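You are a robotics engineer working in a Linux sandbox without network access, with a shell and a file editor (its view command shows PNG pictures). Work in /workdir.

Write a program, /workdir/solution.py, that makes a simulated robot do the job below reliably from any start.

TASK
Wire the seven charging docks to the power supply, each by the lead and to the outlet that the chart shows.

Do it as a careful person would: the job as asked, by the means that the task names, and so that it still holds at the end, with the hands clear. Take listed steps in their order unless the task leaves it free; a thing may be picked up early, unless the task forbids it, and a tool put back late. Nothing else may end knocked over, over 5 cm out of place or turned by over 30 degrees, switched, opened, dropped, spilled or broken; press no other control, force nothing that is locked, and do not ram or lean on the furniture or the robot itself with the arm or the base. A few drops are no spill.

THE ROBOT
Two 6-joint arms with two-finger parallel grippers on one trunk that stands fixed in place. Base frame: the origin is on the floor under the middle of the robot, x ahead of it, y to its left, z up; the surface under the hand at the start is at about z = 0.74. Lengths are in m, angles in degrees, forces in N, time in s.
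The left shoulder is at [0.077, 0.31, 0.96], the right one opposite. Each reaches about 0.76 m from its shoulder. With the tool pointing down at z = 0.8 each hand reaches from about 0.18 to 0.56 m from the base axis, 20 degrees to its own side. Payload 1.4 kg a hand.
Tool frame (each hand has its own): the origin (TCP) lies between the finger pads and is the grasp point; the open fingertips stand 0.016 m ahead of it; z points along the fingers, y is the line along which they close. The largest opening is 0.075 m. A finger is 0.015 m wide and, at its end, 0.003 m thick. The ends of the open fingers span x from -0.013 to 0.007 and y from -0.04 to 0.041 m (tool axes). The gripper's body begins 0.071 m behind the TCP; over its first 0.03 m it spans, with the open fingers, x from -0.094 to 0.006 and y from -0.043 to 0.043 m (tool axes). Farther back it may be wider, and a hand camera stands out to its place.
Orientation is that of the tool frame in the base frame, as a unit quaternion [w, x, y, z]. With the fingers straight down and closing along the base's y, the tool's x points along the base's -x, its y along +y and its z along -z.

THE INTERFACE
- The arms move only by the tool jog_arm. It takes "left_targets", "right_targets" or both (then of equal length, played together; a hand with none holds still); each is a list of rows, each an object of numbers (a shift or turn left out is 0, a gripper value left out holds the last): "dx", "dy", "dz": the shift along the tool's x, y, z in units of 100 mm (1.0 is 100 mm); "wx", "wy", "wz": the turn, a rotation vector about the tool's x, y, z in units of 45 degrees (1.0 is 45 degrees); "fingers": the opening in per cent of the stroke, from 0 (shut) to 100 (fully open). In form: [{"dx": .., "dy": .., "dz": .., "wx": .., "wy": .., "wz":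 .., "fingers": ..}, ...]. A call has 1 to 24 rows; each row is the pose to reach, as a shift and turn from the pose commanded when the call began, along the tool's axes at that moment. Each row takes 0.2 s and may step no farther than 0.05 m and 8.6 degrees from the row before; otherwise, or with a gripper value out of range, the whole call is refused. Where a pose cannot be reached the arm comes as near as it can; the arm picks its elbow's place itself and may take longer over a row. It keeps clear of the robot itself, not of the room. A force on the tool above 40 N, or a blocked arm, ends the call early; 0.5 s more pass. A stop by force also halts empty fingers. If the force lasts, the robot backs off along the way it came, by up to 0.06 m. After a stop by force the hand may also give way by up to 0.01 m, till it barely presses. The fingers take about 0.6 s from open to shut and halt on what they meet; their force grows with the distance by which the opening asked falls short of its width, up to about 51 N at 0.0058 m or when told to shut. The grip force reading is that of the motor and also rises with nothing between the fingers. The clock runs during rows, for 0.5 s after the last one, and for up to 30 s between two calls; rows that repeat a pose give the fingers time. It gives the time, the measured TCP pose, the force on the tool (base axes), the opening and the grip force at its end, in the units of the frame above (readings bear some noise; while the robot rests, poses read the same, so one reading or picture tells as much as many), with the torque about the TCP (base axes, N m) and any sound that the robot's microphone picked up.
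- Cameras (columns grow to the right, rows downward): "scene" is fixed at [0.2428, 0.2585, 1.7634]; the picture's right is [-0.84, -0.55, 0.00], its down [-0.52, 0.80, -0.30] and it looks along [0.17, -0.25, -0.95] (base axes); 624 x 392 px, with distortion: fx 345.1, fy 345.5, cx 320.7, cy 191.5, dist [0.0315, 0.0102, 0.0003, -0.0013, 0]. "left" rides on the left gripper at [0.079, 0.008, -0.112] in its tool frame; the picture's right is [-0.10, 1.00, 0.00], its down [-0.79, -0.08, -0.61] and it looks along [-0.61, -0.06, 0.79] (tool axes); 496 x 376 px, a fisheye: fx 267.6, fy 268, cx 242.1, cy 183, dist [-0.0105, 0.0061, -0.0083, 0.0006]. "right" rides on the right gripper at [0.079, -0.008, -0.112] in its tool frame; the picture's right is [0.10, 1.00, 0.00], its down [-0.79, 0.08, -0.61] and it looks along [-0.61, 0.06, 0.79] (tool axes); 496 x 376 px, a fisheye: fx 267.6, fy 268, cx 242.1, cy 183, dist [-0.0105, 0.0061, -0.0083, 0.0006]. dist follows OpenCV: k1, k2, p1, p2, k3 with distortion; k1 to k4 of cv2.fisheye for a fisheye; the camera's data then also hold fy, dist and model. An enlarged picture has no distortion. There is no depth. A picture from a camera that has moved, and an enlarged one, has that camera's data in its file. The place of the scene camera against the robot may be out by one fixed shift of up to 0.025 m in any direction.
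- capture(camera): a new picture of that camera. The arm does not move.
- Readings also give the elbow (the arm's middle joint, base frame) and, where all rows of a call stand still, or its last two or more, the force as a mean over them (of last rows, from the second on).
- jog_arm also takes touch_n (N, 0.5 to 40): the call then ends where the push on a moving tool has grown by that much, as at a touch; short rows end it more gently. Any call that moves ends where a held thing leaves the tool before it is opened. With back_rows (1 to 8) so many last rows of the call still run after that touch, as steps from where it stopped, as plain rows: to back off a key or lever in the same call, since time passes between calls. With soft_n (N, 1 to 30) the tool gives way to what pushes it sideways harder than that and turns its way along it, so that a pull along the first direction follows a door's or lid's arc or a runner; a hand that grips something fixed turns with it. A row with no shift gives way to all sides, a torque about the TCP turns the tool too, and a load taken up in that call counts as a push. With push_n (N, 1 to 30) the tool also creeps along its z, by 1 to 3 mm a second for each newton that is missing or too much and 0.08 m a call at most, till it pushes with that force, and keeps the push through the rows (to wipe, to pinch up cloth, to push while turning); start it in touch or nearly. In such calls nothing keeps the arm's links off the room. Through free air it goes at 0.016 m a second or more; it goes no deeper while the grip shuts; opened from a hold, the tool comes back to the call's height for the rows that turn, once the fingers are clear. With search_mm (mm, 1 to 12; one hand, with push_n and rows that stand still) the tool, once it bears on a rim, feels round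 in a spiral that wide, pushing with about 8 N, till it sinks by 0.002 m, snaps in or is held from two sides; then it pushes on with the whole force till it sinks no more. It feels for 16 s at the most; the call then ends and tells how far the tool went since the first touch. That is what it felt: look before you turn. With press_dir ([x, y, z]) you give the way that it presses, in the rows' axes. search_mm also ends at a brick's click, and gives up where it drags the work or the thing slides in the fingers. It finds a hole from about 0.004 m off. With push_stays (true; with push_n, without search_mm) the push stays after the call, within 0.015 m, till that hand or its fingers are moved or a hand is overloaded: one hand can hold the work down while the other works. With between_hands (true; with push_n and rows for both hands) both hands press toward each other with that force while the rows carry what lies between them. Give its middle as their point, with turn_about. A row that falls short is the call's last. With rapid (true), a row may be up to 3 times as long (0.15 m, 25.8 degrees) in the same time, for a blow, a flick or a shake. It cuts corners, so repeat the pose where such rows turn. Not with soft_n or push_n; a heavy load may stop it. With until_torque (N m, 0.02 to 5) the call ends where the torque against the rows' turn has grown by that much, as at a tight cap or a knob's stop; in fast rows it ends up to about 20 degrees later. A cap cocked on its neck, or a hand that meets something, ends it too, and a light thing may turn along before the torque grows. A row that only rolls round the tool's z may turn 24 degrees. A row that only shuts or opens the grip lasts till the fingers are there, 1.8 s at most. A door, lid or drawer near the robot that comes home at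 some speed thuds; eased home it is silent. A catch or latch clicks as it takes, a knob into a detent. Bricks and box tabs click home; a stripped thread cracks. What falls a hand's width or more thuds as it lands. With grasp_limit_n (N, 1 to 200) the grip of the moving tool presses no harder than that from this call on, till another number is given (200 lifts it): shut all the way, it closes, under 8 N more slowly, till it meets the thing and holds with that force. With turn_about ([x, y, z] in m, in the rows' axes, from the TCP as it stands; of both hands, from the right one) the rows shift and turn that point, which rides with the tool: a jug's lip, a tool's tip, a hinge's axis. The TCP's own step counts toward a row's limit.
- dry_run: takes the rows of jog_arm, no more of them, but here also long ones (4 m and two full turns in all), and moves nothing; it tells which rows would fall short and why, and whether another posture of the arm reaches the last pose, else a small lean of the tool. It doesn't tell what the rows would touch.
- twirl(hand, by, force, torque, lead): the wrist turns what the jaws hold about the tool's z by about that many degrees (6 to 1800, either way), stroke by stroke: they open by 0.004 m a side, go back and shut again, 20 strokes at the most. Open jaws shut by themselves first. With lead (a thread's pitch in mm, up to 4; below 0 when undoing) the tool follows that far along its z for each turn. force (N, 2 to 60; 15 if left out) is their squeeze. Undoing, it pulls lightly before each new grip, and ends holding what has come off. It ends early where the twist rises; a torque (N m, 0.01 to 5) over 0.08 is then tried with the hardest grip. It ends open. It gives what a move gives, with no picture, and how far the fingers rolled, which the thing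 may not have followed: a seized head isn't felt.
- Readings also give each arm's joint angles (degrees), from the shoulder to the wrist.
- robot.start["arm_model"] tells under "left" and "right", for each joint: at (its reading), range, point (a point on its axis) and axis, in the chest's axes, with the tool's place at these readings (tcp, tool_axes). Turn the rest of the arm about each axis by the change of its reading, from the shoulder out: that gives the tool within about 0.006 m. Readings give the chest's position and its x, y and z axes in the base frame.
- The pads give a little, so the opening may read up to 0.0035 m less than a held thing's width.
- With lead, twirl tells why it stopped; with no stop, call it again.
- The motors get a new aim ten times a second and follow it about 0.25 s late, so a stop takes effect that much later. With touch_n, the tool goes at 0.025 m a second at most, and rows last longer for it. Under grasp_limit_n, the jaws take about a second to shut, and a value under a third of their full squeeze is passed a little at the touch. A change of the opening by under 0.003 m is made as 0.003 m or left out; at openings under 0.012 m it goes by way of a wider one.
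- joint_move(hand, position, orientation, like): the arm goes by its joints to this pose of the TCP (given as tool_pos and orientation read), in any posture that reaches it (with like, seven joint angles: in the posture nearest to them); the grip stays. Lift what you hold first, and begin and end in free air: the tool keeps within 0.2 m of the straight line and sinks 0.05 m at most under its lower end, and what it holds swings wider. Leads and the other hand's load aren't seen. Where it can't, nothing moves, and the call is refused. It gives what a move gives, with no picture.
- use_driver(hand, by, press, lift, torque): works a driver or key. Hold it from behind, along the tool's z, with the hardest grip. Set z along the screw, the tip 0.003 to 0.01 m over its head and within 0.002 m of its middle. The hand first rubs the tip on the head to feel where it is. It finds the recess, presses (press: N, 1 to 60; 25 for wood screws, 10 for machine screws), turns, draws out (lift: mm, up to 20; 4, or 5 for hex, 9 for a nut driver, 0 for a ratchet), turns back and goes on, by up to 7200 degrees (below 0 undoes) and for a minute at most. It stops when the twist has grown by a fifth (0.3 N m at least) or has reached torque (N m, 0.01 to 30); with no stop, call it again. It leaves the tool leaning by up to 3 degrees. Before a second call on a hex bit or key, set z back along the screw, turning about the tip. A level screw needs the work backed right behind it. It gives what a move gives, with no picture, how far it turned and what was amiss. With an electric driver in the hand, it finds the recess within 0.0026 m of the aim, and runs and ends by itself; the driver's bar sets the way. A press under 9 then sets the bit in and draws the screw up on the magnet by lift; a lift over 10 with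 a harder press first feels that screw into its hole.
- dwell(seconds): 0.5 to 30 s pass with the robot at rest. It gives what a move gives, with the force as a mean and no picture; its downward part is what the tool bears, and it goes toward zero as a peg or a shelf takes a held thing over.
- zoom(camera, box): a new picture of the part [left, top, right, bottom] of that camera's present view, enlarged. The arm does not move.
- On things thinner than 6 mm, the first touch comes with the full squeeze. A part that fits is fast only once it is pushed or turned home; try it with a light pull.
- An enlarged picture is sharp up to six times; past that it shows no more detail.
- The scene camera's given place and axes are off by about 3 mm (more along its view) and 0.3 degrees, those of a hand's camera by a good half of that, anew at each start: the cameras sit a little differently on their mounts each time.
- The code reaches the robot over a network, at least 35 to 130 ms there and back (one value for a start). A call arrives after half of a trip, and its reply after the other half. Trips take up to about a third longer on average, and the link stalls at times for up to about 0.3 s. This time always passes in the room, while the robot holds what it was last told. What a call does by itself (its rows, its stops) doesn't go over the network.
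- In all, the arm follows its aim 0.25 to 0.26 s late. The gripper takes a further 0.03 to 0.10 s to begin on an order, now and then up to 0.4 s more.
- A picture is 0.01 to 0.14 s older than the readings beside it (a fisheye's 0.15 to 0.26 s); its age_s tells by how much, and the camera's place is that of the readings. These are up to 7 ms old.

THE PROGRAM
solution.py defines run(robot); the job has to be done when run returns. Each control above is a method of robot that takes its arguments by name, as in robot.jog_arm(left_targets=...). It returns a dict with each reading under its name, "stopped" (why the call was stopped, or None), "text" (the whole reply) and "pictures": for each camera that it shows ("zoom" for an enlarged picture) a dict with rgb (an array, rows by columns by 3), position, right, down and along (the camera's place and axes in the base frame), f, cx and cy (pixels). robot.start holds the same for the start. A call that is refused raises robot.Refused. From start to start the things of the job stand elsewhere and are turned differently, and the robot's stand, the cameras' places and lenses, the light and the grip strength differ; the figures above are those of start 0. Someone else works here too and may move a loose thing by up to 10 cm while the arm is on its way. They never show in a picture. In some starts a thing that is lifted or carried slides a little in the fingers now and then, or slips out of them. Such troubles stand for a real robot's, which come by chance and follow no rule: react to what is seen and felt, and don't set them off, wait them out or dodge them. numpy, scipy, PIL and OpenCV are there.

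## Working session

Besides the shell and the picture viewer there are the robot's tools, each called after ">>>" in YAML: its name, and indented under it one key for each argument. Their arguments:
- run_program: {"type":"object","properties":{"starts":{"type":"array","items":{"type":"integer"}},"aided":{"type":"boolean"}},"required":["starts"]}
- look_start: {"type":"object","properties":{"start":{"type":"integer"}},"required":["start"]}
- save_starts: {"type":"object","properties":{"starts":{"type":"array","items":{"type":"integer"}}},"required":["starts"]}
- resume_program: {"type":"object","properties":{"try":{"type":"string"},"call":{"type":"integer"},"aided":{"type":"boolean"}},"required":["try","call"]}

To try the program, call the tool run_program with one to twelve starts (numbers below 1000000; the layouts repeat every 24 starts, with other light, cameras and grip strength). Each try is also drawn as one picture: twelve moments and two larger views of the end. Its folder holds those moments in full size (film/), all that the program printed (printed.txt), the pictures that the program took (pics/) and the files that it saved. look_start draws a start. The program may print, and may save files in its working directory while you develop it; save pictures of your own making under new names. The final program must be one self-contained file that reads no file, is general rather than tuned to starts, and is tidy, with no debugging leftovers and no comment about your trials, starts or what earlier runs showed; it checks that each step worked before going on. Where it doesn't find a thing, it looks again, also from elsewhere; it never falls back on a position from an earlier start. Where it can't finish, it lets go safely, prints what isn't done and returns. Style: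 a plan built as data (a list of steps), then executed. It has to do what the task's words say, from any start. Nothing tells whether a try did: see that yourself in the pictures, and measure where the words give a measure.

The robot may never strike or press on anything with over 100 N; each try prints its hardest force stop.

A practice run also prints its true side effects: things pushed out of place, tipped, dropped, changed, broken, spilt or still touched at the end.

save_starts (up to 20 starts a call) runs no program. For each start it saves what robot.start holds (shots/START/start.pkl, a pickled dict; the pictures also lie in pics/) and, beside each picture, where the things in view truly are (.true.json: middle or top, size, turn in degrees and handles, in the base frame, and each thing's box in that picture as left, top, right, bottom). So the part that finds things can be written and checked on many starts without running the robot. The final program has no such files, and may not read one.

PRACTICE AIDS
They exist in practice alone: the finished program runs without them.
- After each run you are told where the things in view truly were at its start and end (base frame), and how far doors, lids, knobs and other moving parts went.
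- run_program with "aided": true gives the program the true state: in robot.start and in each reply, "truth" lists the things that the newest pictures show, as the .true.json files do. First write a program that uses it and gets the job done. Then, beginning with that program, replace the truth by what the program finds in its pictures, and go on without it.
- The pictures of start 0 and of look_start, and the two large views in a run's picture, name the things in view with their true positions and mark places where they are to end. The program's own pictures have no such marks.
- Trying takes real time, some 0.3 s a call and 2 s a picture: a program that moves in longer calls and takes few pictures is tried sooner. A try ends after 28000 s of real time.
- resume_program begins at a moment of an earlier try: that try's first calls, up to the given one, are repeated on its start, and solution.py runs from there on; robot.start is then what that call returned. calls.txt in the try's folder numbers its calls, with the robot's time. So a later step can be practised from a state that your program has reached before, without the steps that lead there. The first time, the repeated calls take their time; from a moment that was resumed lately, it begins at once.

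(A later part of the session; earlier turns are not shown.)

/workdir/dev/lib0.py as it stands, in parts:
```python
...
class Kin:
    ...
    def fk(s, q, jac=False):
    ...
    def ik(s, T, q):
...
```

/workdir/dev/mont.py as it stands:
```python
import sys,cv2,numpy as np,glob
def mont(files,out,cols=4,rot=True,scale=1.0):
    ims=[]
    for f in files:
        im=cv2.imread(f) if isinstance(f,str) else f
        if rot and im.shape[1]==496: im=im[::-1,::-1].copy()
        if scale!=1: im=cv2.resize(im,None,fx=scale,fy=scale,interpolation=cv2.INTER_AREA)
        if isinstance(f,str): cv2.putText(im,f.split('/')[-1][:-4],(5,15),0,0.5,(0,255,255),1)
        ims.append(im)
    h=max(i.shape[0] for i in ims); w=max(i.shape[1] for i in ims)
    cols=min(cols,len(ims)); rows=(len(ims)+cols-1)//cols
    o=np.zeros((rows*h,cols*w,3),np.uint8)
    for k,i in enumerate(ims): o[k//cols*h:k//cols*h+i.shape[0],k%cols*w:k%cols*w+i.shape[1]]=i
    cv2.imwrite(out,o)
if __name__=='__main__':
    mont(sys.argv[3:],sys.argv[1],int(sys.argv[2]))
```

```bash
cd /workdir; mkdir -p src; cat > src/a_base.py <<'EOF'
"""Wire seven charging docks to the power supply as the chart shows.

All geometry is in the station frame: its origin is the mouth of outlet 4, x points into the
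sockets, y to the left and z up. The hand cameras place themselves in that frame by the sockets
and the print round them, so the errors of the arm's own readings drop out.
"""
from dataclasses import dataclass

import cv2
import numpy as np
from scipy import ndimage
from scipy.optimize import least_squares
from scipy.spatial.transform import Rotation

MM = 0.001
DEG = np.pi / 180

# The docks from left to right, and the chart: outlet, lead, dock.
DOCKS = ("torch", "radio", "scanner", "scrubber", "mister", "battery", "pager")
CHART = ((1, "red", "radio"), (2, "green", "torch"), (3, "blue", "scrubber"),
         (4, "white", "scanner"), (5, "purple", "battery"), (6, "orange", "pager"),
         (7, "yellow", "mister"))

# Sizes of the station.
TABLE = -22 * MM
DOCK_FACE, DOCK_LEVEL = 75 * MM, 55 * MM
SOCKETS = {f"outlet {k + 1}": np.array([0, (3 - k) * 40 * MM, 0]) for k in range(7)}
SOCKETS.update({f"{name} dock": np.array([DOCK_FACE, (3 - k) * 90 * MM, DOCK_LEVEL])
                for k, name in enumerate(DOCKS)})
HOLES = np.array(list(SOCKETS.values()))


class Trouble(Exception):
    """A step did not work out; the text says why."""


# ---------------------------------------------------------------------------------- geometry

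def pose(rotation=np.eye(3), position=(0, 0, 0)):
    T = np.eye(4)
    T[:3, :3], T[:3, 3] = rotation, position
    return T


def turn(vector):
    return cv2.Rodrigues(np.asarray(vector, float))[0]


def turn_vector(rotation):
    return Rotation.from_matrix(rotation).as_rotvec()


def squared_up(matrix):
    u, _, v = np.linalg.svd(matrix)
    return u @ v


def unit(vector):
    return vector / np.linalg.norm(vector, axis=-1, keepdims=True)


def apply(T, points):
    return np.asarray(points) @ T[:3, :3].T + T[:3, 3]


def nudged(T, step):
    """T shifted by step[:3] and turned about its own origin by step[3:], in outer axes."""
    return pose(turn(step[3:]) @ T[:3, :3], T[:3, 3] + step[:3])


def shifted(T, shift):
    return pose(T[:3, :3], T[:3, 3] + shift)


def difference(A, B):
    """The step that nudges B to A."""
    return np.r_[A[:3, 3] - B[:3, 3], turn_vector(A[:3, :3] @ B[:3, :3].T)]


def tool_pose(position, tilt, heading=0.0):
    """The tool with its fingers leaning by tilt from straight down toward the heading."""
    return pose(turn([0, 0, heading]) @ turn([0, -tilt, 0]) @ np.diag([-1.0, 1.0, -1.0]), position)


def camera_pose(picture):
    axes = np.array([picture["right"], picture["down"], picture["along"]], float).T
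    return pose(squared_up(axes), picture["position"])


class View:
    """An enlarged picture and the pose of its camera."""

    def __init__(self, picture, camera):
        self.rgb = picture["rgb"].astype(np.float32)
        self.grey = np.log(self.rgb.mean(axis=2) + 4)
        self.focal = float(picture["f"])
        self.centre = np.array([picture["cx"], picture["cy"]], float)
        self.camera = camera
        self.placed = False

    def local(self, points):
        return (np.asarray(points) - self.camera[:3, 3]) @ self.camera[:3, :3]

    def project(self, points):
        local = self.local(points)
        return local[..., :2] / np.maximum(local[..., 2:], 1e-3) * self.focal + self.centre

    def rays(self, pixels):
        flat = (np.asarray(pixels) - self.centre) / self.focal
        return np.concatenate([flat, np.ones_like(flat[..., :1])], axis=-1) @ self.camera[:3, :3].T

    def on_plane(self, pixels, axis, level):
        rays, eye = self.rays(pixels), self.camera[:3, 3]
        return eye + rays * (level - eye[axis]) / rays[..., axis:axis + 1]

    def inside(self, pixels, margin=0):
        size = np.array(self.grey.shape[::-1]) - 1
        return np.all((pixels >= margin) & (pixels <= size - margin), axis=-1)


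def sample(image, pixels):
    """The image's values at pixels of any shape [..., 2]."""
    grid = np.asarray(pixels, np.float32)
    flat = grid.reshape(-1, grid.shape[-2], 2)
    values = cv2.remap(image, flat, None, cv2.INTER_LINEAR, borderMode=cv2.BORDER_REPLICATE)
    return values.reshape(grid.shape[:-1] + image.shape[2:])


def peak_offset(before, at, after):
    """Where a parabola through three values round a peak has its top."""
    return np.clip(0.5 * (before - after) / np.minimum(before - 2 * at + after, -1e-9), -1, 1)


EOF
cat > src/b_station.py <<'EOF'
# ------------------------------------------------------------------------ seeing the station

def find_holes(view):
    """The middles of the dark round spots in a picture, in pixels."""
    grey = cv2.GaussianBlur(view.grey, (0, 0), 0.7)
    radii = view.focal * 3 * MM / np.geomspace(0.40, 0.12, 7)
    layers = []
    for radius in radii:
        soft = cv2.GaussianBlur(grey, (0, 0), radius / np.sqrt(2))
        xx, yy, xy = (cv2.Sobel(soft, cv2.CV_32F, *order) for order in ((2, 0), (0, 2), (1, 1)))
        layers.append(radius ** 2 / 16 * (xx + yy - np.sqrt((xx - yy) ** 2 + 4 * xy ** 2)))
    layers = np.array(layers)
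    peaks = (layers == ndimage.maximum_filter(layers, size=(3, 5, 5))) & (layers > 0.06)
    angles = np.linspace(0, 2 * np.pi, 32, endpoint=False)
    spokes = np.c_[np.cos(angles), np.sin(angles)]
    holes = []
    for layer, row, column in zip(*np.nonzero(peaks)):
        middle, steps = np.array([column, row], float), np.linspace(0, 1.9 * radii[layer], 39)
        if not view.inside(middle, 1.6 * radii[layer]):
            continue
        profile = sample(grey, middle + spokes[:, None] * steps[:, None])
        rise = np.gradient(profile, axis=1)
        spoke, at = np.arange(32), 8 + rise[:, 8:-2].argmax(axis=1)
        at = at + peak_offset(rise[spoke, at - 1], rise[spoke, at], rise[spoke, at + 1])
        rim = middle + spokes * at[:, None] * steps[1]
        middle, size, angle = cv2.fitEllipse(rim.astype(np.float32))
        if not min(size) > max(1.0, 0.45 * max(size)):
            continue
        scaled = (rim - middle) @ turn([0, 0, angle * DEG])[:2, :2] / size * 2
        ragged = np.sqrt(np.mean((np.linalg.norm(scaled, axis=1) - 1) ** 2))
        depth = profile[:, 26:].max(axis=1).min() - profile[:, :4].mean()
        if ragged < 0.09 and depth > 0.2 and all(np.hypot(*(h - middle)) > 3 for h in holes):
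            holes.append(np.array(middle))
    return np.array(holes).reshape(-1, 2)


def fit_camera(view, points, pixels, prior, slack, noise=0.3):
    """Moves the view's camera till points fall on their pixels, within slack of the prior.

    Returns each point's remaining error in pixels and the information matrix of the fit.
    """
    stiffness = np.diag(1 / np.square(slack))
    for lap in range(8):
        local, axes = view.local(points), view.camera[:3, :3]
        error = pixels - view.project(points)
        slope = np.zeros((len(points), 2, 3))
        slope[:, 0, 0] = slope[:, 1, 1] = 1
        slope[:, :, 2] = -local[:, :2] / local[:, 2:]
        slope = slope @ axes.T * (view.focal / local[:, 2, None, None])
        lever = (points - view.camera[:3, 3])[:, None]
        slope = np.concatenate([-slope, np.cross(slope, lever)], axis=2)
        size = np.linalg.norm(error, axis=1)
        weight = 1 / noise ** 2 / (1 + (size / max(2 * noise, 1.5 * np.median(size))) ** 4)
        seen = np.einsum("n,nij,nik->jk", weight, slope, slope)
        pull = np.einsum("n,nij,ni->j", weight, slope, error)
        pull += stiffness @ difference(prior, view.camera)
        view.camera = nudged(view.camera, np.linalg.solve(seen + stiffness, pull))
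    return np.linalg.norm(pixels - view.project(points), axis=1), seen


def pair_up(view, holes, tolerance):
    """The sockets that a hole lies near in the picture, and those holes."""
    gaps = np.linalg.norm(view.project(HOLES)[:, None] - holes, axis=2)
    near = gaps.min(axis=1) < tolerance
    return np.flatnonzero(near), holes[gaps.argmin(axis=1)[near]]


def recognise_station(view):
    """Places a view by the pattern of the sockets, knowing only roughly how it is turned."""
    holes, prior = find_holes(view), view.camera
    slack = np.r_[[1.0] * 3, [5 * DEG] * 3]
    rays = view.rays(holes)
    flat = rays / rays[:, :1]
    options = []
    for a, b in np.ndindex(len(holes), len(holes)):
        step = flat[a] - flat[b]
        if step[1] < 0.1 or step[1] > 0.32 or abs(step[2]) > 0.3 * step[1]:
            continue
        for k in range(6):
            view.camera = pose(prior[:3, :3], HOLES[k] - flat[a] * 40 * MM / step[1])
            which, pixels = [k, k + 1], holes[[a, b]]
            for tolerance in (0.04, 0.02, 0.01, 0.003):
                fit_camera(view, HOLES[which], pixels, prior, slack)
                which, pixels = pair_up(view, holes, tolerance * view.focal)
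                if len(which) < 3:
                    break
            else:
                if np.sum(which >= 7) >= 1 and np.sum(which < 7) >= 3:
                    options.append((len(which), view.camera, which, pixels))
    view.camera = prior
    if not options:
        return None
    count, camera, which, pixels = max(options, key=lambda option: option[0])
    rivals = [n for n, other, _, _ in options if abs(other[1, 3] - camera[1, 3]) > 20 * MM]
    if count < max([6] + [n + 1 for n in rivals]):
        return None
    view.camera, view.placed = camera, True
    return fit_camera(view, HOLES[which], pixels, prior, slack)


EOF
cat > dev/t4.py <<'EOF'
import sys; sys.path.insert(0,'/workdir/dev')
import pickle,time
from lib0 import Kin
exec(open('src/a_base.py').read()+open('src/b_station.py').read())
np.set_printoptions(suppress=True,precision=2,linewidth=170)
out={}
for s in [0,6,21]:
    log=pickle.load(open(f'runs/007_start{s}/log.pkl','rb'))
    for h in ['right','left']:
        L=[];t=time.time();E=[]
        for n,k,r in log:
            if n=='joint_move' and k['hand']==h: cmd=k
            if n=='zoom' and k['camera']==h:
                p=r['pictures']['zoom']; C=camera_pose(p); v=View(p,C)
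                g=recognise_station(v)
                if g is not None: L.append((C,v.camera,g[1],cmd)); E.append((len(g[0]),round(float(g[0].max()),2)))
        print(s,h,len(L),time.time()-t,E, {a:b for a,b in p.items() if a in ('f','cx','cy')})
        out[s,h]=(log[0][2]['arm_model'],camera_pose(log[0][2]['pictures'][h]),L)
pickle.dump(out,open('dev/cal.pkl','wb'))
EOF
python3 dev/t4.py
```

```text
0 right 0 3.211005210876465 [] {'f': 115.6, 'cx': 247.8, 'cy': 247.8}
0 left 1 3.611927032470703 [(11, 0.16)] {'f': 115.6, 'cx': 247.8, 'cy': 247.8}
6 right 1 3.589693546295166 [(7, 0.24)] {'f': 115.6, 'cx': 247.8, 'cy': 247.8}
6 left 1 2.894747734069824 [(8, 0.13)] {'f': 115.6, 'cx': 247.8, 'cy': 247.8}
21 right 3 3.70874285697937 [(10, 0.12), (7, 0.17), (9, 0.15)] {'f': 115.6, 'cx': 247.8, 'cy': 247.8}
21 left 0 3.1447741985321045 [] {'f': 115.6, 'cx': 247.8, 'cy': 247.8}
```

```bash
cd /workdir; cat > dev/t5.py <<'EOF'
import sys; sys.path.insert(0,'/workdir/dev')
import pickle,time
from mont import mont
exec(open('src/a_base.py').read()+open('src/b_station.py').read())
ims=[]
for s in [0,6]:
    log=pickle.load(open(f'runs/007_start{s}/log.pkl','rb'))
    Z=[r['pictures']['zoom'] for n,k,r in log if n=='zoom']
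    for p in [Z[0],Z[1],Z[30],Z[24]]:
        v=View(p,camera_pose(p)); im=p['rgb'][:,:,::-1].copy(); print(p['f'])
        for h in find_holes(v): cv2.circle(im,tuple(h.round().astype(int)),7,(0,0,255),1)
        ims.append(im)
mont(ims,'v/a.png',4)
EOF
python3 dev/t5.py
```

```text
261.1
261.1
261.1
115.6
261.1
261.1
261.1
115.6
```

View /workdir/v/a.png

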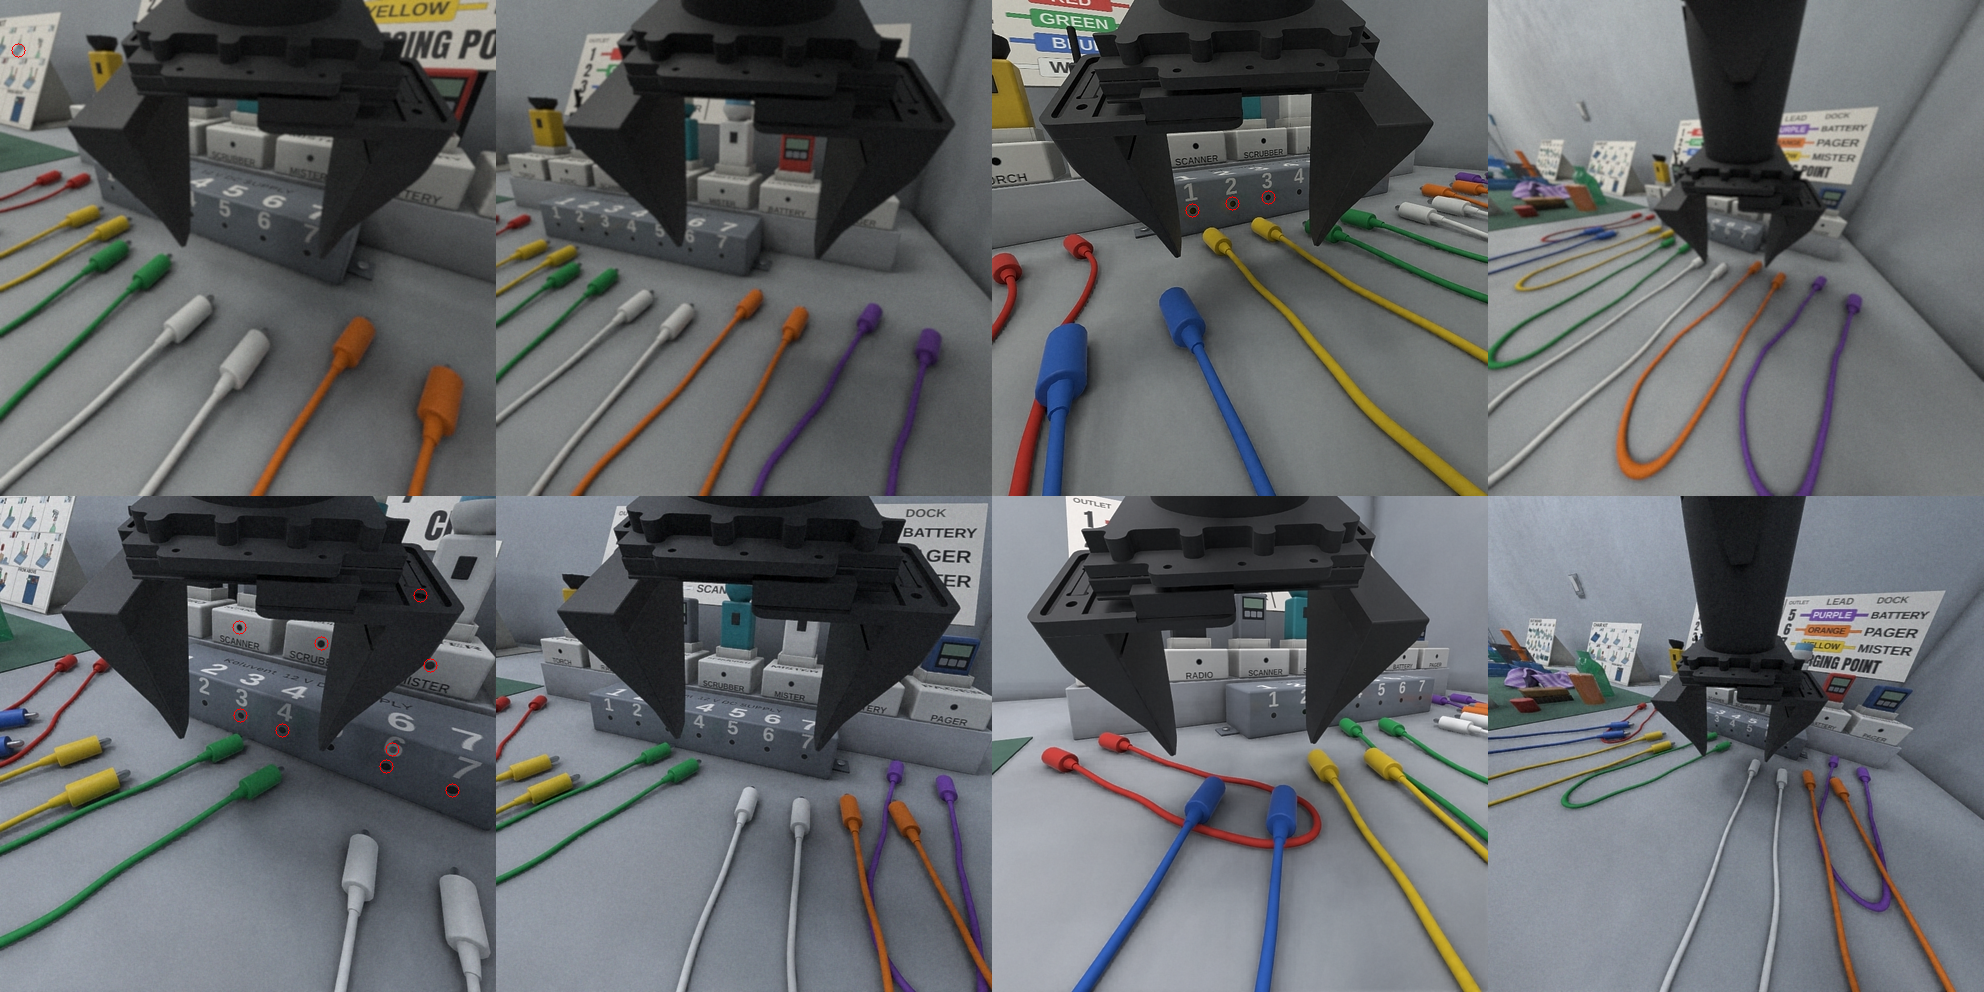

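```bash
cd /workdir; python3 - <<'EOF'
s=open('src/b_station.py').read()
a=s.index('    angles = np.linspace(0, 2'); b=s.index('    return np.array(holes).reshape')
s=s[:a]+'''    angles = np.linspace(0, 2 * np.pi, 24, endpoint=False)
    fan = np.c_[np.cos(angles), np.sin(angles)][:, None] * np.linspace(0, 1.8, 19)[:, None]
    holes = []
    for layer, row, column in zip(*np.nonzero(peaks)):
        middle, radius = np.array([column, row], float), radii[layer]
        if not view.inside(middle, 1.8 * radius):
            continue
        for _ in range(4):
            profile = sample(grey, middle + radius * fan)
            floor, rim = profile[:, :3].mean(), profile[:, 10:].max(axis=1)
            dark = np.clip(((floor + np.median(rim)) / 2 - profile) / 0.05 + 0.5, 0, 1)
            reach = np.minimum.accumulate(dark, axis=1).sum(axis=1) / 10
            middle = middle + 2 * radius * (reach[:, None] * fan[:, 10]).mean(axis=0)
        waves = np.abs(np.fft.rfft(reach)) / max(reach.sum(), 1e-6)
        if rim.min() - floor > 0.15 and waves[2] < 0.2 and np.linalg.norm(waves[3:]) < 0.04:
            if all(np.hypot(*(other - middle)) > 3 for other in holes):
                holes.append(middle)
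'''+s[b:]
s=s.replace("np.geomspace(0.40, 0.12, 7)","np.geomspace(0.45, 0.12, 7)").replace("layers > 0.06","layers > 0.04")
open('src/b_station.py','w').write(s)
EOF
python3 dev/t4.py
```

```text
0 right 24 12.019384384155273 [(6, 0.09), (11, 0.15), (8, 0.13), (12, 0.14), (7, 0.09), (8, 0.1), (9, 0.14), (11, 0.16), (11, 0.11), (12, 0.15), (10, 0.16), (11, 0.13), (11, 0.22), (13, 0.15), (9, 0.12), (8, 0.11), (10, 0.11), (12, 0.14), (7, 0.3), (7, 0.14), (11, 0.17), (8, 0.11), (6, 0.09), (6, 0.09)] {'f': 115.6, 'cx': 247.8, 'cy': 247.8}
0 left 17 8.977022647857666 [(10, 0.1), (9, 0.15), (7, 0.16), (10, 0.1), (6, 0.11), (8, 0.07), (10, 0.2), (7, 0.05), (12, 0.1), (9, 0.06), (6, 0.12), (7, 0.22), (11, 0.14), (11, 0.34), (9, 0.07), (9, 0.13), (9, 0.11)] {'f': 115.6, 'cx': 247.8, 'cy': 247.8}
6 right 25 20.196394205093384 [(8, 0.67), (10, 0.09), (9, 0.2), (12, 0.17), (7, 0.11), (10, 0.11), (11, 0.28), (9, 0.06), (9, 0.08), (11, 0.11), (11, 0.12), (10, 0.1), (12, 0.09), (13, 0.1), (8, 0.08), (8, 0.09), (10, 0.25), (11, 0.08), (6, 0.15), (8, 0.12), (10, 0.12), (9, 0.14), (8, 0.12), (6, 0.08), (7, 0.12)] {'f': 115.6, 'cx': 247.8, 'cy': 247.8}
6 left 19 9.900477170944214 [(11, 0.21), (7, 0.11), (9, 0.08), (12, 0.17), (9, 0.14), (10, 0.09), (7, 0.09), (12, 0.24), (10, 0.07), (9, 0.1), (8, 0.08), (9, 0.34), (13, 0.21), (9, 0.21), (12, 0.25), (11, 0.22), (9, 0.08), (11, 0.3), (9, 0.13)] {'f': 115.6, 'cx': 247.8, 'cy': 247.8}
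21 right 25 21.637150049209595 [(9, 0.26), (13, 0.12), (12, 0.11), (12, 0.25), (10, 0.13), (12, 0.36), (10, 0.23), (12, 0.37), (12, 0.13), (14, 0.1), (12, 0.1), (11, 0.17), (12, 0.08), (13, 0.11), (12, 0.17), (9, 0.18), (12, 0.19), (13, 0.08), (9, 0.1), (10, 0.09), (12, 0.23), (9, 0.08), (11, 0.09), (8, 0.09), (8, 0.07)] {'f': 115.6, 'cx': 247.8, 'cy': 247.8}
21 left 22 9.691131591796875 [(11, 0.19), (8, 0.25), (8, 0.16), (13, 0.21), (6, 0.11), (10, 0.15), (6, 0.21), (9, 0.08), (8, 0.19), (11, 0.07), (8, 0.06), (7, 0.11), (8, 0.08), (13, 0.21), (6, 0.13), (12, 0.08), (7, 0.11), (9, 0.14), (6, 0.1), (11, 0.22), (10, 0.15), (6, 0.06)] {'f': 115.6, 'cx': 247.8, 'cy': 247.8}
```

```bash
cd /workdir; cat > dev/t6.py <<'EOF'
import sys; sys.path.insert(0,'/workdir/dev')
import pickle,time
from lib0 import Kin
exec(open('src/a_base.py').read())
np.set_printoptions(suppress=True,precision=2,linewidth=170)
D=pickle.load(open('dev/cal.pkl','rb'))
for (s,h),(am,C0,L) in D.items():
    K=Kin({'arm_model':am},h); X=np.linalg.inv(K.T0)@C0
    L=L[:-1]
    Q=[K.ik(C@np.linalg.inv(X),K.at)[0] for C,_,_,_ in L]
    def grav(q):
        # crude gravity torques
        T,Jm=K.fk(q,True); A=Jm[3:].T
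        return Jm[2]
    G=[grav(q) for q in Q]
    dQ=[np.sign(q-p) for q,p in zip(Q,[K.at]+Q[:-1])]
    for name,sig in [('base',[0,0,0,0]),('joints',[3,0,0,0]),('tool',[0,1,0,0]),('j+t',[3,1,0,0]),('j+t+g',[3,1,10,0]),('j+t+g+b',[3,1,10,1])]:
        sg=np.r_[[1]*3,[0.01,0.01,0.3],[sig[0]*DEG]*6,np.array([.003]*3+[.04]*3)*sig[1],[sig[2]*DEG]*6,[sig[3]*DEG]*6]
        def pred(x,i):
            x=x*sg
            return pose(turn(x[3:6]),x[:3])@K.fk(Q[i]+x[6:12]+x[18:24]*G[i]+x[24:30]*dQ[i])@pose(turn(x[15:18]),x[12:15])
        def err(x): return np.array([difference(L[i][1]@np.linalg.inv(X),pred(x,i)) for i in range(len(L))])
        def res(x): return np.r_[(err(x)/([.0007]*3+[.003]*3)).ravel(),x]
        r=least_squares(res,np.zeros(30),max_nfev=8); e=err(r.x); x=r.x*sg
        print(s,h,name.ljust(8),e[:,:3].std(0)*1000,e[:,3:].std(0)/DEG, '|',x[:3]*1000,x[3:6]/DEG,x[6:12]/DEG,x[12:15]*1000,x[15:18]/DEG, (x[18:24]/DEG,x[24:]/DEG) if sig[3] else '')
EOF
python3 dev/t6.py | sed 's/array//g' | cut -c1-330
```

```text
0 right base     [1.56 2.81 2.26] [0.66 0.22 0.15] | [-530.27   -9.06 -753.66] [-1.26  2.33  0.19] [0. 0. 0. 0. 0. 0.] [0. 0. 0.] [0. 0. 0.] 
0 right joints   [0.55 0.65 0.4 ] [0.09 0.09 0.15] | [-484.39    5.2  -765.91] [-0.6  -0.03  0.13] [ 0.03 -0.21  0.12  2.69 -0.54  0.11] [0. 0. 0.] [0. 0. 0.] 
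0 right tool     [1.16 2.3  2.32] [0.64 0.3  0.18] | [-536.03   -1.1  -751.94] [-0.85  2.42 -0.29] [-0.  0.  0. -0.  0. -0.] [-4.9   0.72  2.92] [ 0.16 -0.01 -0.74] 
0 right j+t      [0.41 0.62 0.35] [0.08 0.09 0.15] | [-481.06    7.86 -768.12] [-0.56 -0.14  0.08] [ 0.02 -0.2   0.38  2.49 -0.57 -0.25] [-0.29 -1.03 -2.87] [0.01 0.06 0.32] 
0 right j+t+g    [0.39 0.63 0.34] [0.07 0.09 0.12] | [-476.19   11.34 -766.53] [-0.37 -0.43  0.09] [ 0.03 -0.22  0.33  2.55 -0.45 -0.24] [-0.12 -1.02 -1.69] [-0.02  0.01  0.32] 
0 right j+t+g+b  [0.33 0.53 0.28] [0.05 0.08 0.11] | [-477.75   12.1  -766.91] [-0.32 -0.36  0.09] [ 0.03 -0.43  0.26  2.66 -0.44 -0.33] [ 0.15 -1.23 -1.84] [0.04 0.05 0.36] (([-0.  , -1.36,  0.09, -0.1 , -5.09, -1.76]), ([-0.08, -0.04, -0.01, -0.04, -0.06, -0.09]))
0 left base     [4.11 5.   3.96] [1.48 0.51 0.22] | [-536.66   82.98 -756.04] [ 2.88  3.01 -0.81] [0. 0. 0. 0. 0. 0.] [0. 0. 0.] [0. 0. 0.] 
0 left joints   [0.33 0.52 0.55] [0.05 0.09 0.21] | [-451.5    27.25 -768.81] [ 0.16 -1.52 -0.16] [ 0.03  1.24  0.61  3.77 -0.67 -0.75] [0. 0. 0.] [0. 0. 0.] 
0 left tool     [3.14 2.83 4.05] [1.08 0.8  0.29] | [-583.09   62.99 -729.93] [1.65 5.27 0.26] [ 0.  0. -0. -0.  0. -0.] [-11.12  -1.79  14.58] [-1.08 -1.9   2.09] 
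0 left j+t      [0.29 0.51 0.58] [0.06 0.09 0.19] | [-457.8    31.19 -771.14] [ 0.43 -1.13 -0.13] [ 0.03  0.84  0.51  4.1  -0.67 -0.54] [-1.28  0.26 -1.17] [ 0.11 -0.31  0.2 ] 
0 left j+t+g    [0.31 0.49 0.51] [0.07 0.1  0.15] | [-452.05   28.61 -770.43] [ 0.3  -1.45 -0.09] [ 0.03  1.08  0.91  4.11 -0.72 -0.57] [-1.02  0.36 -0.31] [ 0.11 -0.39  0.17] 
0 left j+t+g+b  [0.21 0.43 0.43] [0.06 0.08 0.09] | [-455.47   31.72 -770.31] [ 0.53 -1.24 -0.  ] [ 0.02  0.74  0.75  3.81 -0.86 -0.67] [-0.65  0.66  0.03] [ 0.07 -0.29  0.1 ] (([-0.  , -0.11,  0.28, -2.24, -1.41,  1.58]), ([ 0.06, -0.09, -0.02,  0.01, -0.01, -0.12]))
6 right base     [2.37 5.32 5.31] [1.22 0.96 0.26] | [-542.53   65.17 -757.32] [-3.2   3.46 -0.61] [0. 0. 0. 0. 0. 0.] [0. 0. 0.] [0. 0. 0.] 
6 right joints   [0.49 0.59 0.5 ] [0.11 0.09 0.16] | [-458.89  109.88 -773.11] [-0.5  -1.02  0.68] [0.04 0.48 0.44 4.98 0.94 0.94] [0. 0. 0.] [0. 0. 0.] 
6 right tool     [2.11 3.93 4.5 ] [1.15 1.23 0.29] | [-561.38   83.12 -745.28] [-1.91  3.99 -0.93] [-0.  0. -0.  0.  0.  0.] [-8.7   1.73 10.99] [ 1.22 -0.3  -1.09] 
6 right j+t      [0.44 0.56 0.49] [0.11 0.08 0.16] | [-463.65  110.75 -772.39] [-0.57 -0.73  0.6 ] [0.04 0.31 0.44 5.05 0.9  0.25] [-0.35 -1.05  0.25] [ 0.03 -0.23  0.62] 
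6 right j+t+g    [0.44 0.56 0.5 ] [0.09 0.07 0.14] | [-459.66  114.43 -770.72] [-0.36 -0.98  0.63] [0.04 0.1  0.33 5.07 1.04 0.26] [-0.02 -1.06  1.58] [ 0.02 -0.23  0.62] 
6 right j+t+g+b  [0.37 0.49 0.36] [0.08 0.07 0.13] | [-461.96  115.02 -771.96] [-0.3  -0.86  0.63] [ 0.04 -0.38  0.72  5.15  1.1   0.26] [ 0.08 -0.94  0.86] [ 0.07 -0.16  0.58] (([ 0.  , -2.27,  1.58, -2.14, -2.27, -3.29]), ([-0.07, -0.09, -0.03, -0.02, -0.06, -0.09]))
6 left base     [1.4  2.14 2.26] [0.56 0.19 0.25] | [-506.45  101.95 -757.63] [-0.7   1.05  1.24] [0. 0. 0. 0. 0. 0.] [0. 0. 0.] [0. 0. 0.] 
6 left joints   [0.55 0.42 0.37] [0.05 0.08 0.15] | [-466.25  118.47 -765.6 ] [-0.04 -1.27  0.46] [ 0.01  0.87  0.28  0.61 -1.45  1.81] [0. 0. 0.] [0. 0. 0.] 
6 left tool     [1.1  0.91 1.15] [0.49 0.19 0.18] | [-518.41  130.31 -758.84] [0.35 1.28 0.05] [ 0. -0.  0.  0.  0.  0.] [-7.43 -3.25  2.81] [ 0.36 -0.57 -1.73] 
6 left j+t      [0.39 0.35 0.31] [0.05 0.08 0.15] | [-475.05  125.78 -767.89] [ 0.18 -0.81  0.29] [ 0.02  0.49  0.05  1.03 -1.39  1.94] [-2.48 -2.44 -0.44] [ 0.02 -0.31 -0.04] 
6 left j+t+g    [0.37 0.36 0.31] [0.06 0.07 0.12] | [-471.85  123.74 -767.05] [ 0.06 -0.99  0.26] [ 0.02  0.2   0.21  1.04 -1.33  1.97] [-2.18 -2.52  0.54] [ 0.03 -0.33 -0.02] 
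6 left j+t+g+b  [0.31 0.32 0.29] [0.04 0.07 0.1 ] | [-473.79  125.06 -767.14] [ 0.13 -0.92  0.32] [ 0.01  0.49 -0.16  1.09 -1.45  1.89] [-2.56 -2.3   0.63] [-0.04 -0.34 -0.07] (([-0.  , -0.35, -0.36, -0.36, -2.8 , -0.54]), ([-0.04, -0.02,  0.  , -0.05, -0.05, -0.1 ]))
21 right base     [2.22 1.06 1.63] [0.19 0.35 0.16] | [-478.98   37.21 -768.41] [ 0.49 -0.98 -1.49] [0. 0. 0. 0. 0. 0.] [0. 0. 0.] [0. 0. 0.] 
21 right joints   [0.35 0.65 0.34] [0.08 0.11 0.12] | [-483.93   17.72 -764.57] [ 0.01 -1.03  0.24] [ 0.03  0.93  0.24 -1.12  0.5   2.06] [0. 0. 0.] [0. 0. 0.] 
21 right tool     [0.45 0.73 0.67] [0.13 0.15 0.14] | [-483.39   10.79 -770.65] [-0.56 -0.84  0.05] [ 0.  0.  0. -0.  0. -0.] [ 0.69  0.99 -1.32] [-0.13 -0.38  2.12] 
21 right j+t      [0.33 0.65 0.31] [0.08 0.1  0.11] | [-487.52   15.46 -766.18] [-0.22 -0.76  0.15] [ 0.03  0.61  0.14 -0.82  0.57  1.35] [-0.07  0.19 -0.77] [-0.26 -0.16  0.7 ] 
21 right j+t+g    [0.33 0.63 0.3 ] [0.07 0.1  0.1 ] | [-485.35   17.79 -765.19] [-0.09 -0.89  0.18] [ 0.03  0.27  0.17 -0.78  0.68  1.34] [0.25 0.14 0.32] [-0.27 -0.19  0.72] 
21 right j+t+g+b  [0.26 0.36 0.31] [0.04 0.08 0.07] | [-485.12   19.47 -765.81] [-0.02 -0.9   0.16] [ 0.03  0.18  0.05 -0.6   0.71  1.17] [ 0.95 -0.35 -0.28] [-0.24 -0.17  0.84] (([ 0.  , -1.52,  0.5 , -1.27, -1.9 , -0.8 ]), ([-0.12, -0.04, -0.02, -0.05, -0.11, -0.09]))
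21 left base     [2.82 1.48 0.86] [0.4  0.44 0.18] | [-494.76   54.36 -768.12] [ 1.   -0.21 -2.26] [0. 0. 0. 0. 0. 0.] [0. 0. 0.] [0. 0. 0.] 
21 left joints   [0.38 0.55 0.43] [0.07 0.09 0.19] | [-478.91   27.28 -766.59] [ 0.2  -0.85 -0.14] [ 0.03  0.36  0.46 -0.02 -0.89 -2.32] [0. 0. 0.] [0. 0. 0.] 
21 left tool     [0.61 0.88 0.94] [0.25 0.21 0.18] | [-506.99   28.6  -763.11] [ 0.35  0.55 -0.17] [-0.  0.  0. -0. -0.  0.] [-2.97  3.39  0.74] [ 0.36 -0.46  2.56] 
21 left j+t      [0.31 0.52 0.43] [0.07 0.09 0.19] | [-479.47   25.69 -767.4 ] [ 0.25 -0.78 -0.02] [ 0.02  0.3   0.53 -0.05 -0.91 -1.98] [-0.08  1.62 -1.27] [ 0.06 -0.07  0.43] 
21 left j+t+g    [0.3  0.49 0.41] [0.07 0.09 0.14] | [-471.86   21.08 -767.5 ] [ 0.03 -1.18 -0.01] [ 0.02 -0.09  0.97  0.13 -0.83 -2.  ] [ 0.12  1.7  -1.13] [ 0.14 -0.12  0.4 ] 
21 left j+t+g+b  [0.32 0.46 0.35] [0.06 0.08 0.11] | [-474.25   21.96 -768.  ] [ 0.1  -1.06  0.03] [ 0.02 -0.38  0.9   0.1  -0.85 -2.07] [-0.14  1.84 -1.09] [ 0.14 -0.05  0.38] (([ 0.  , -1.67,  0.76, -0.41, -4.65,  0.95]), ([ 0.04, -0.04, -0.02, -0.03, -0.03, -0.07]))
```

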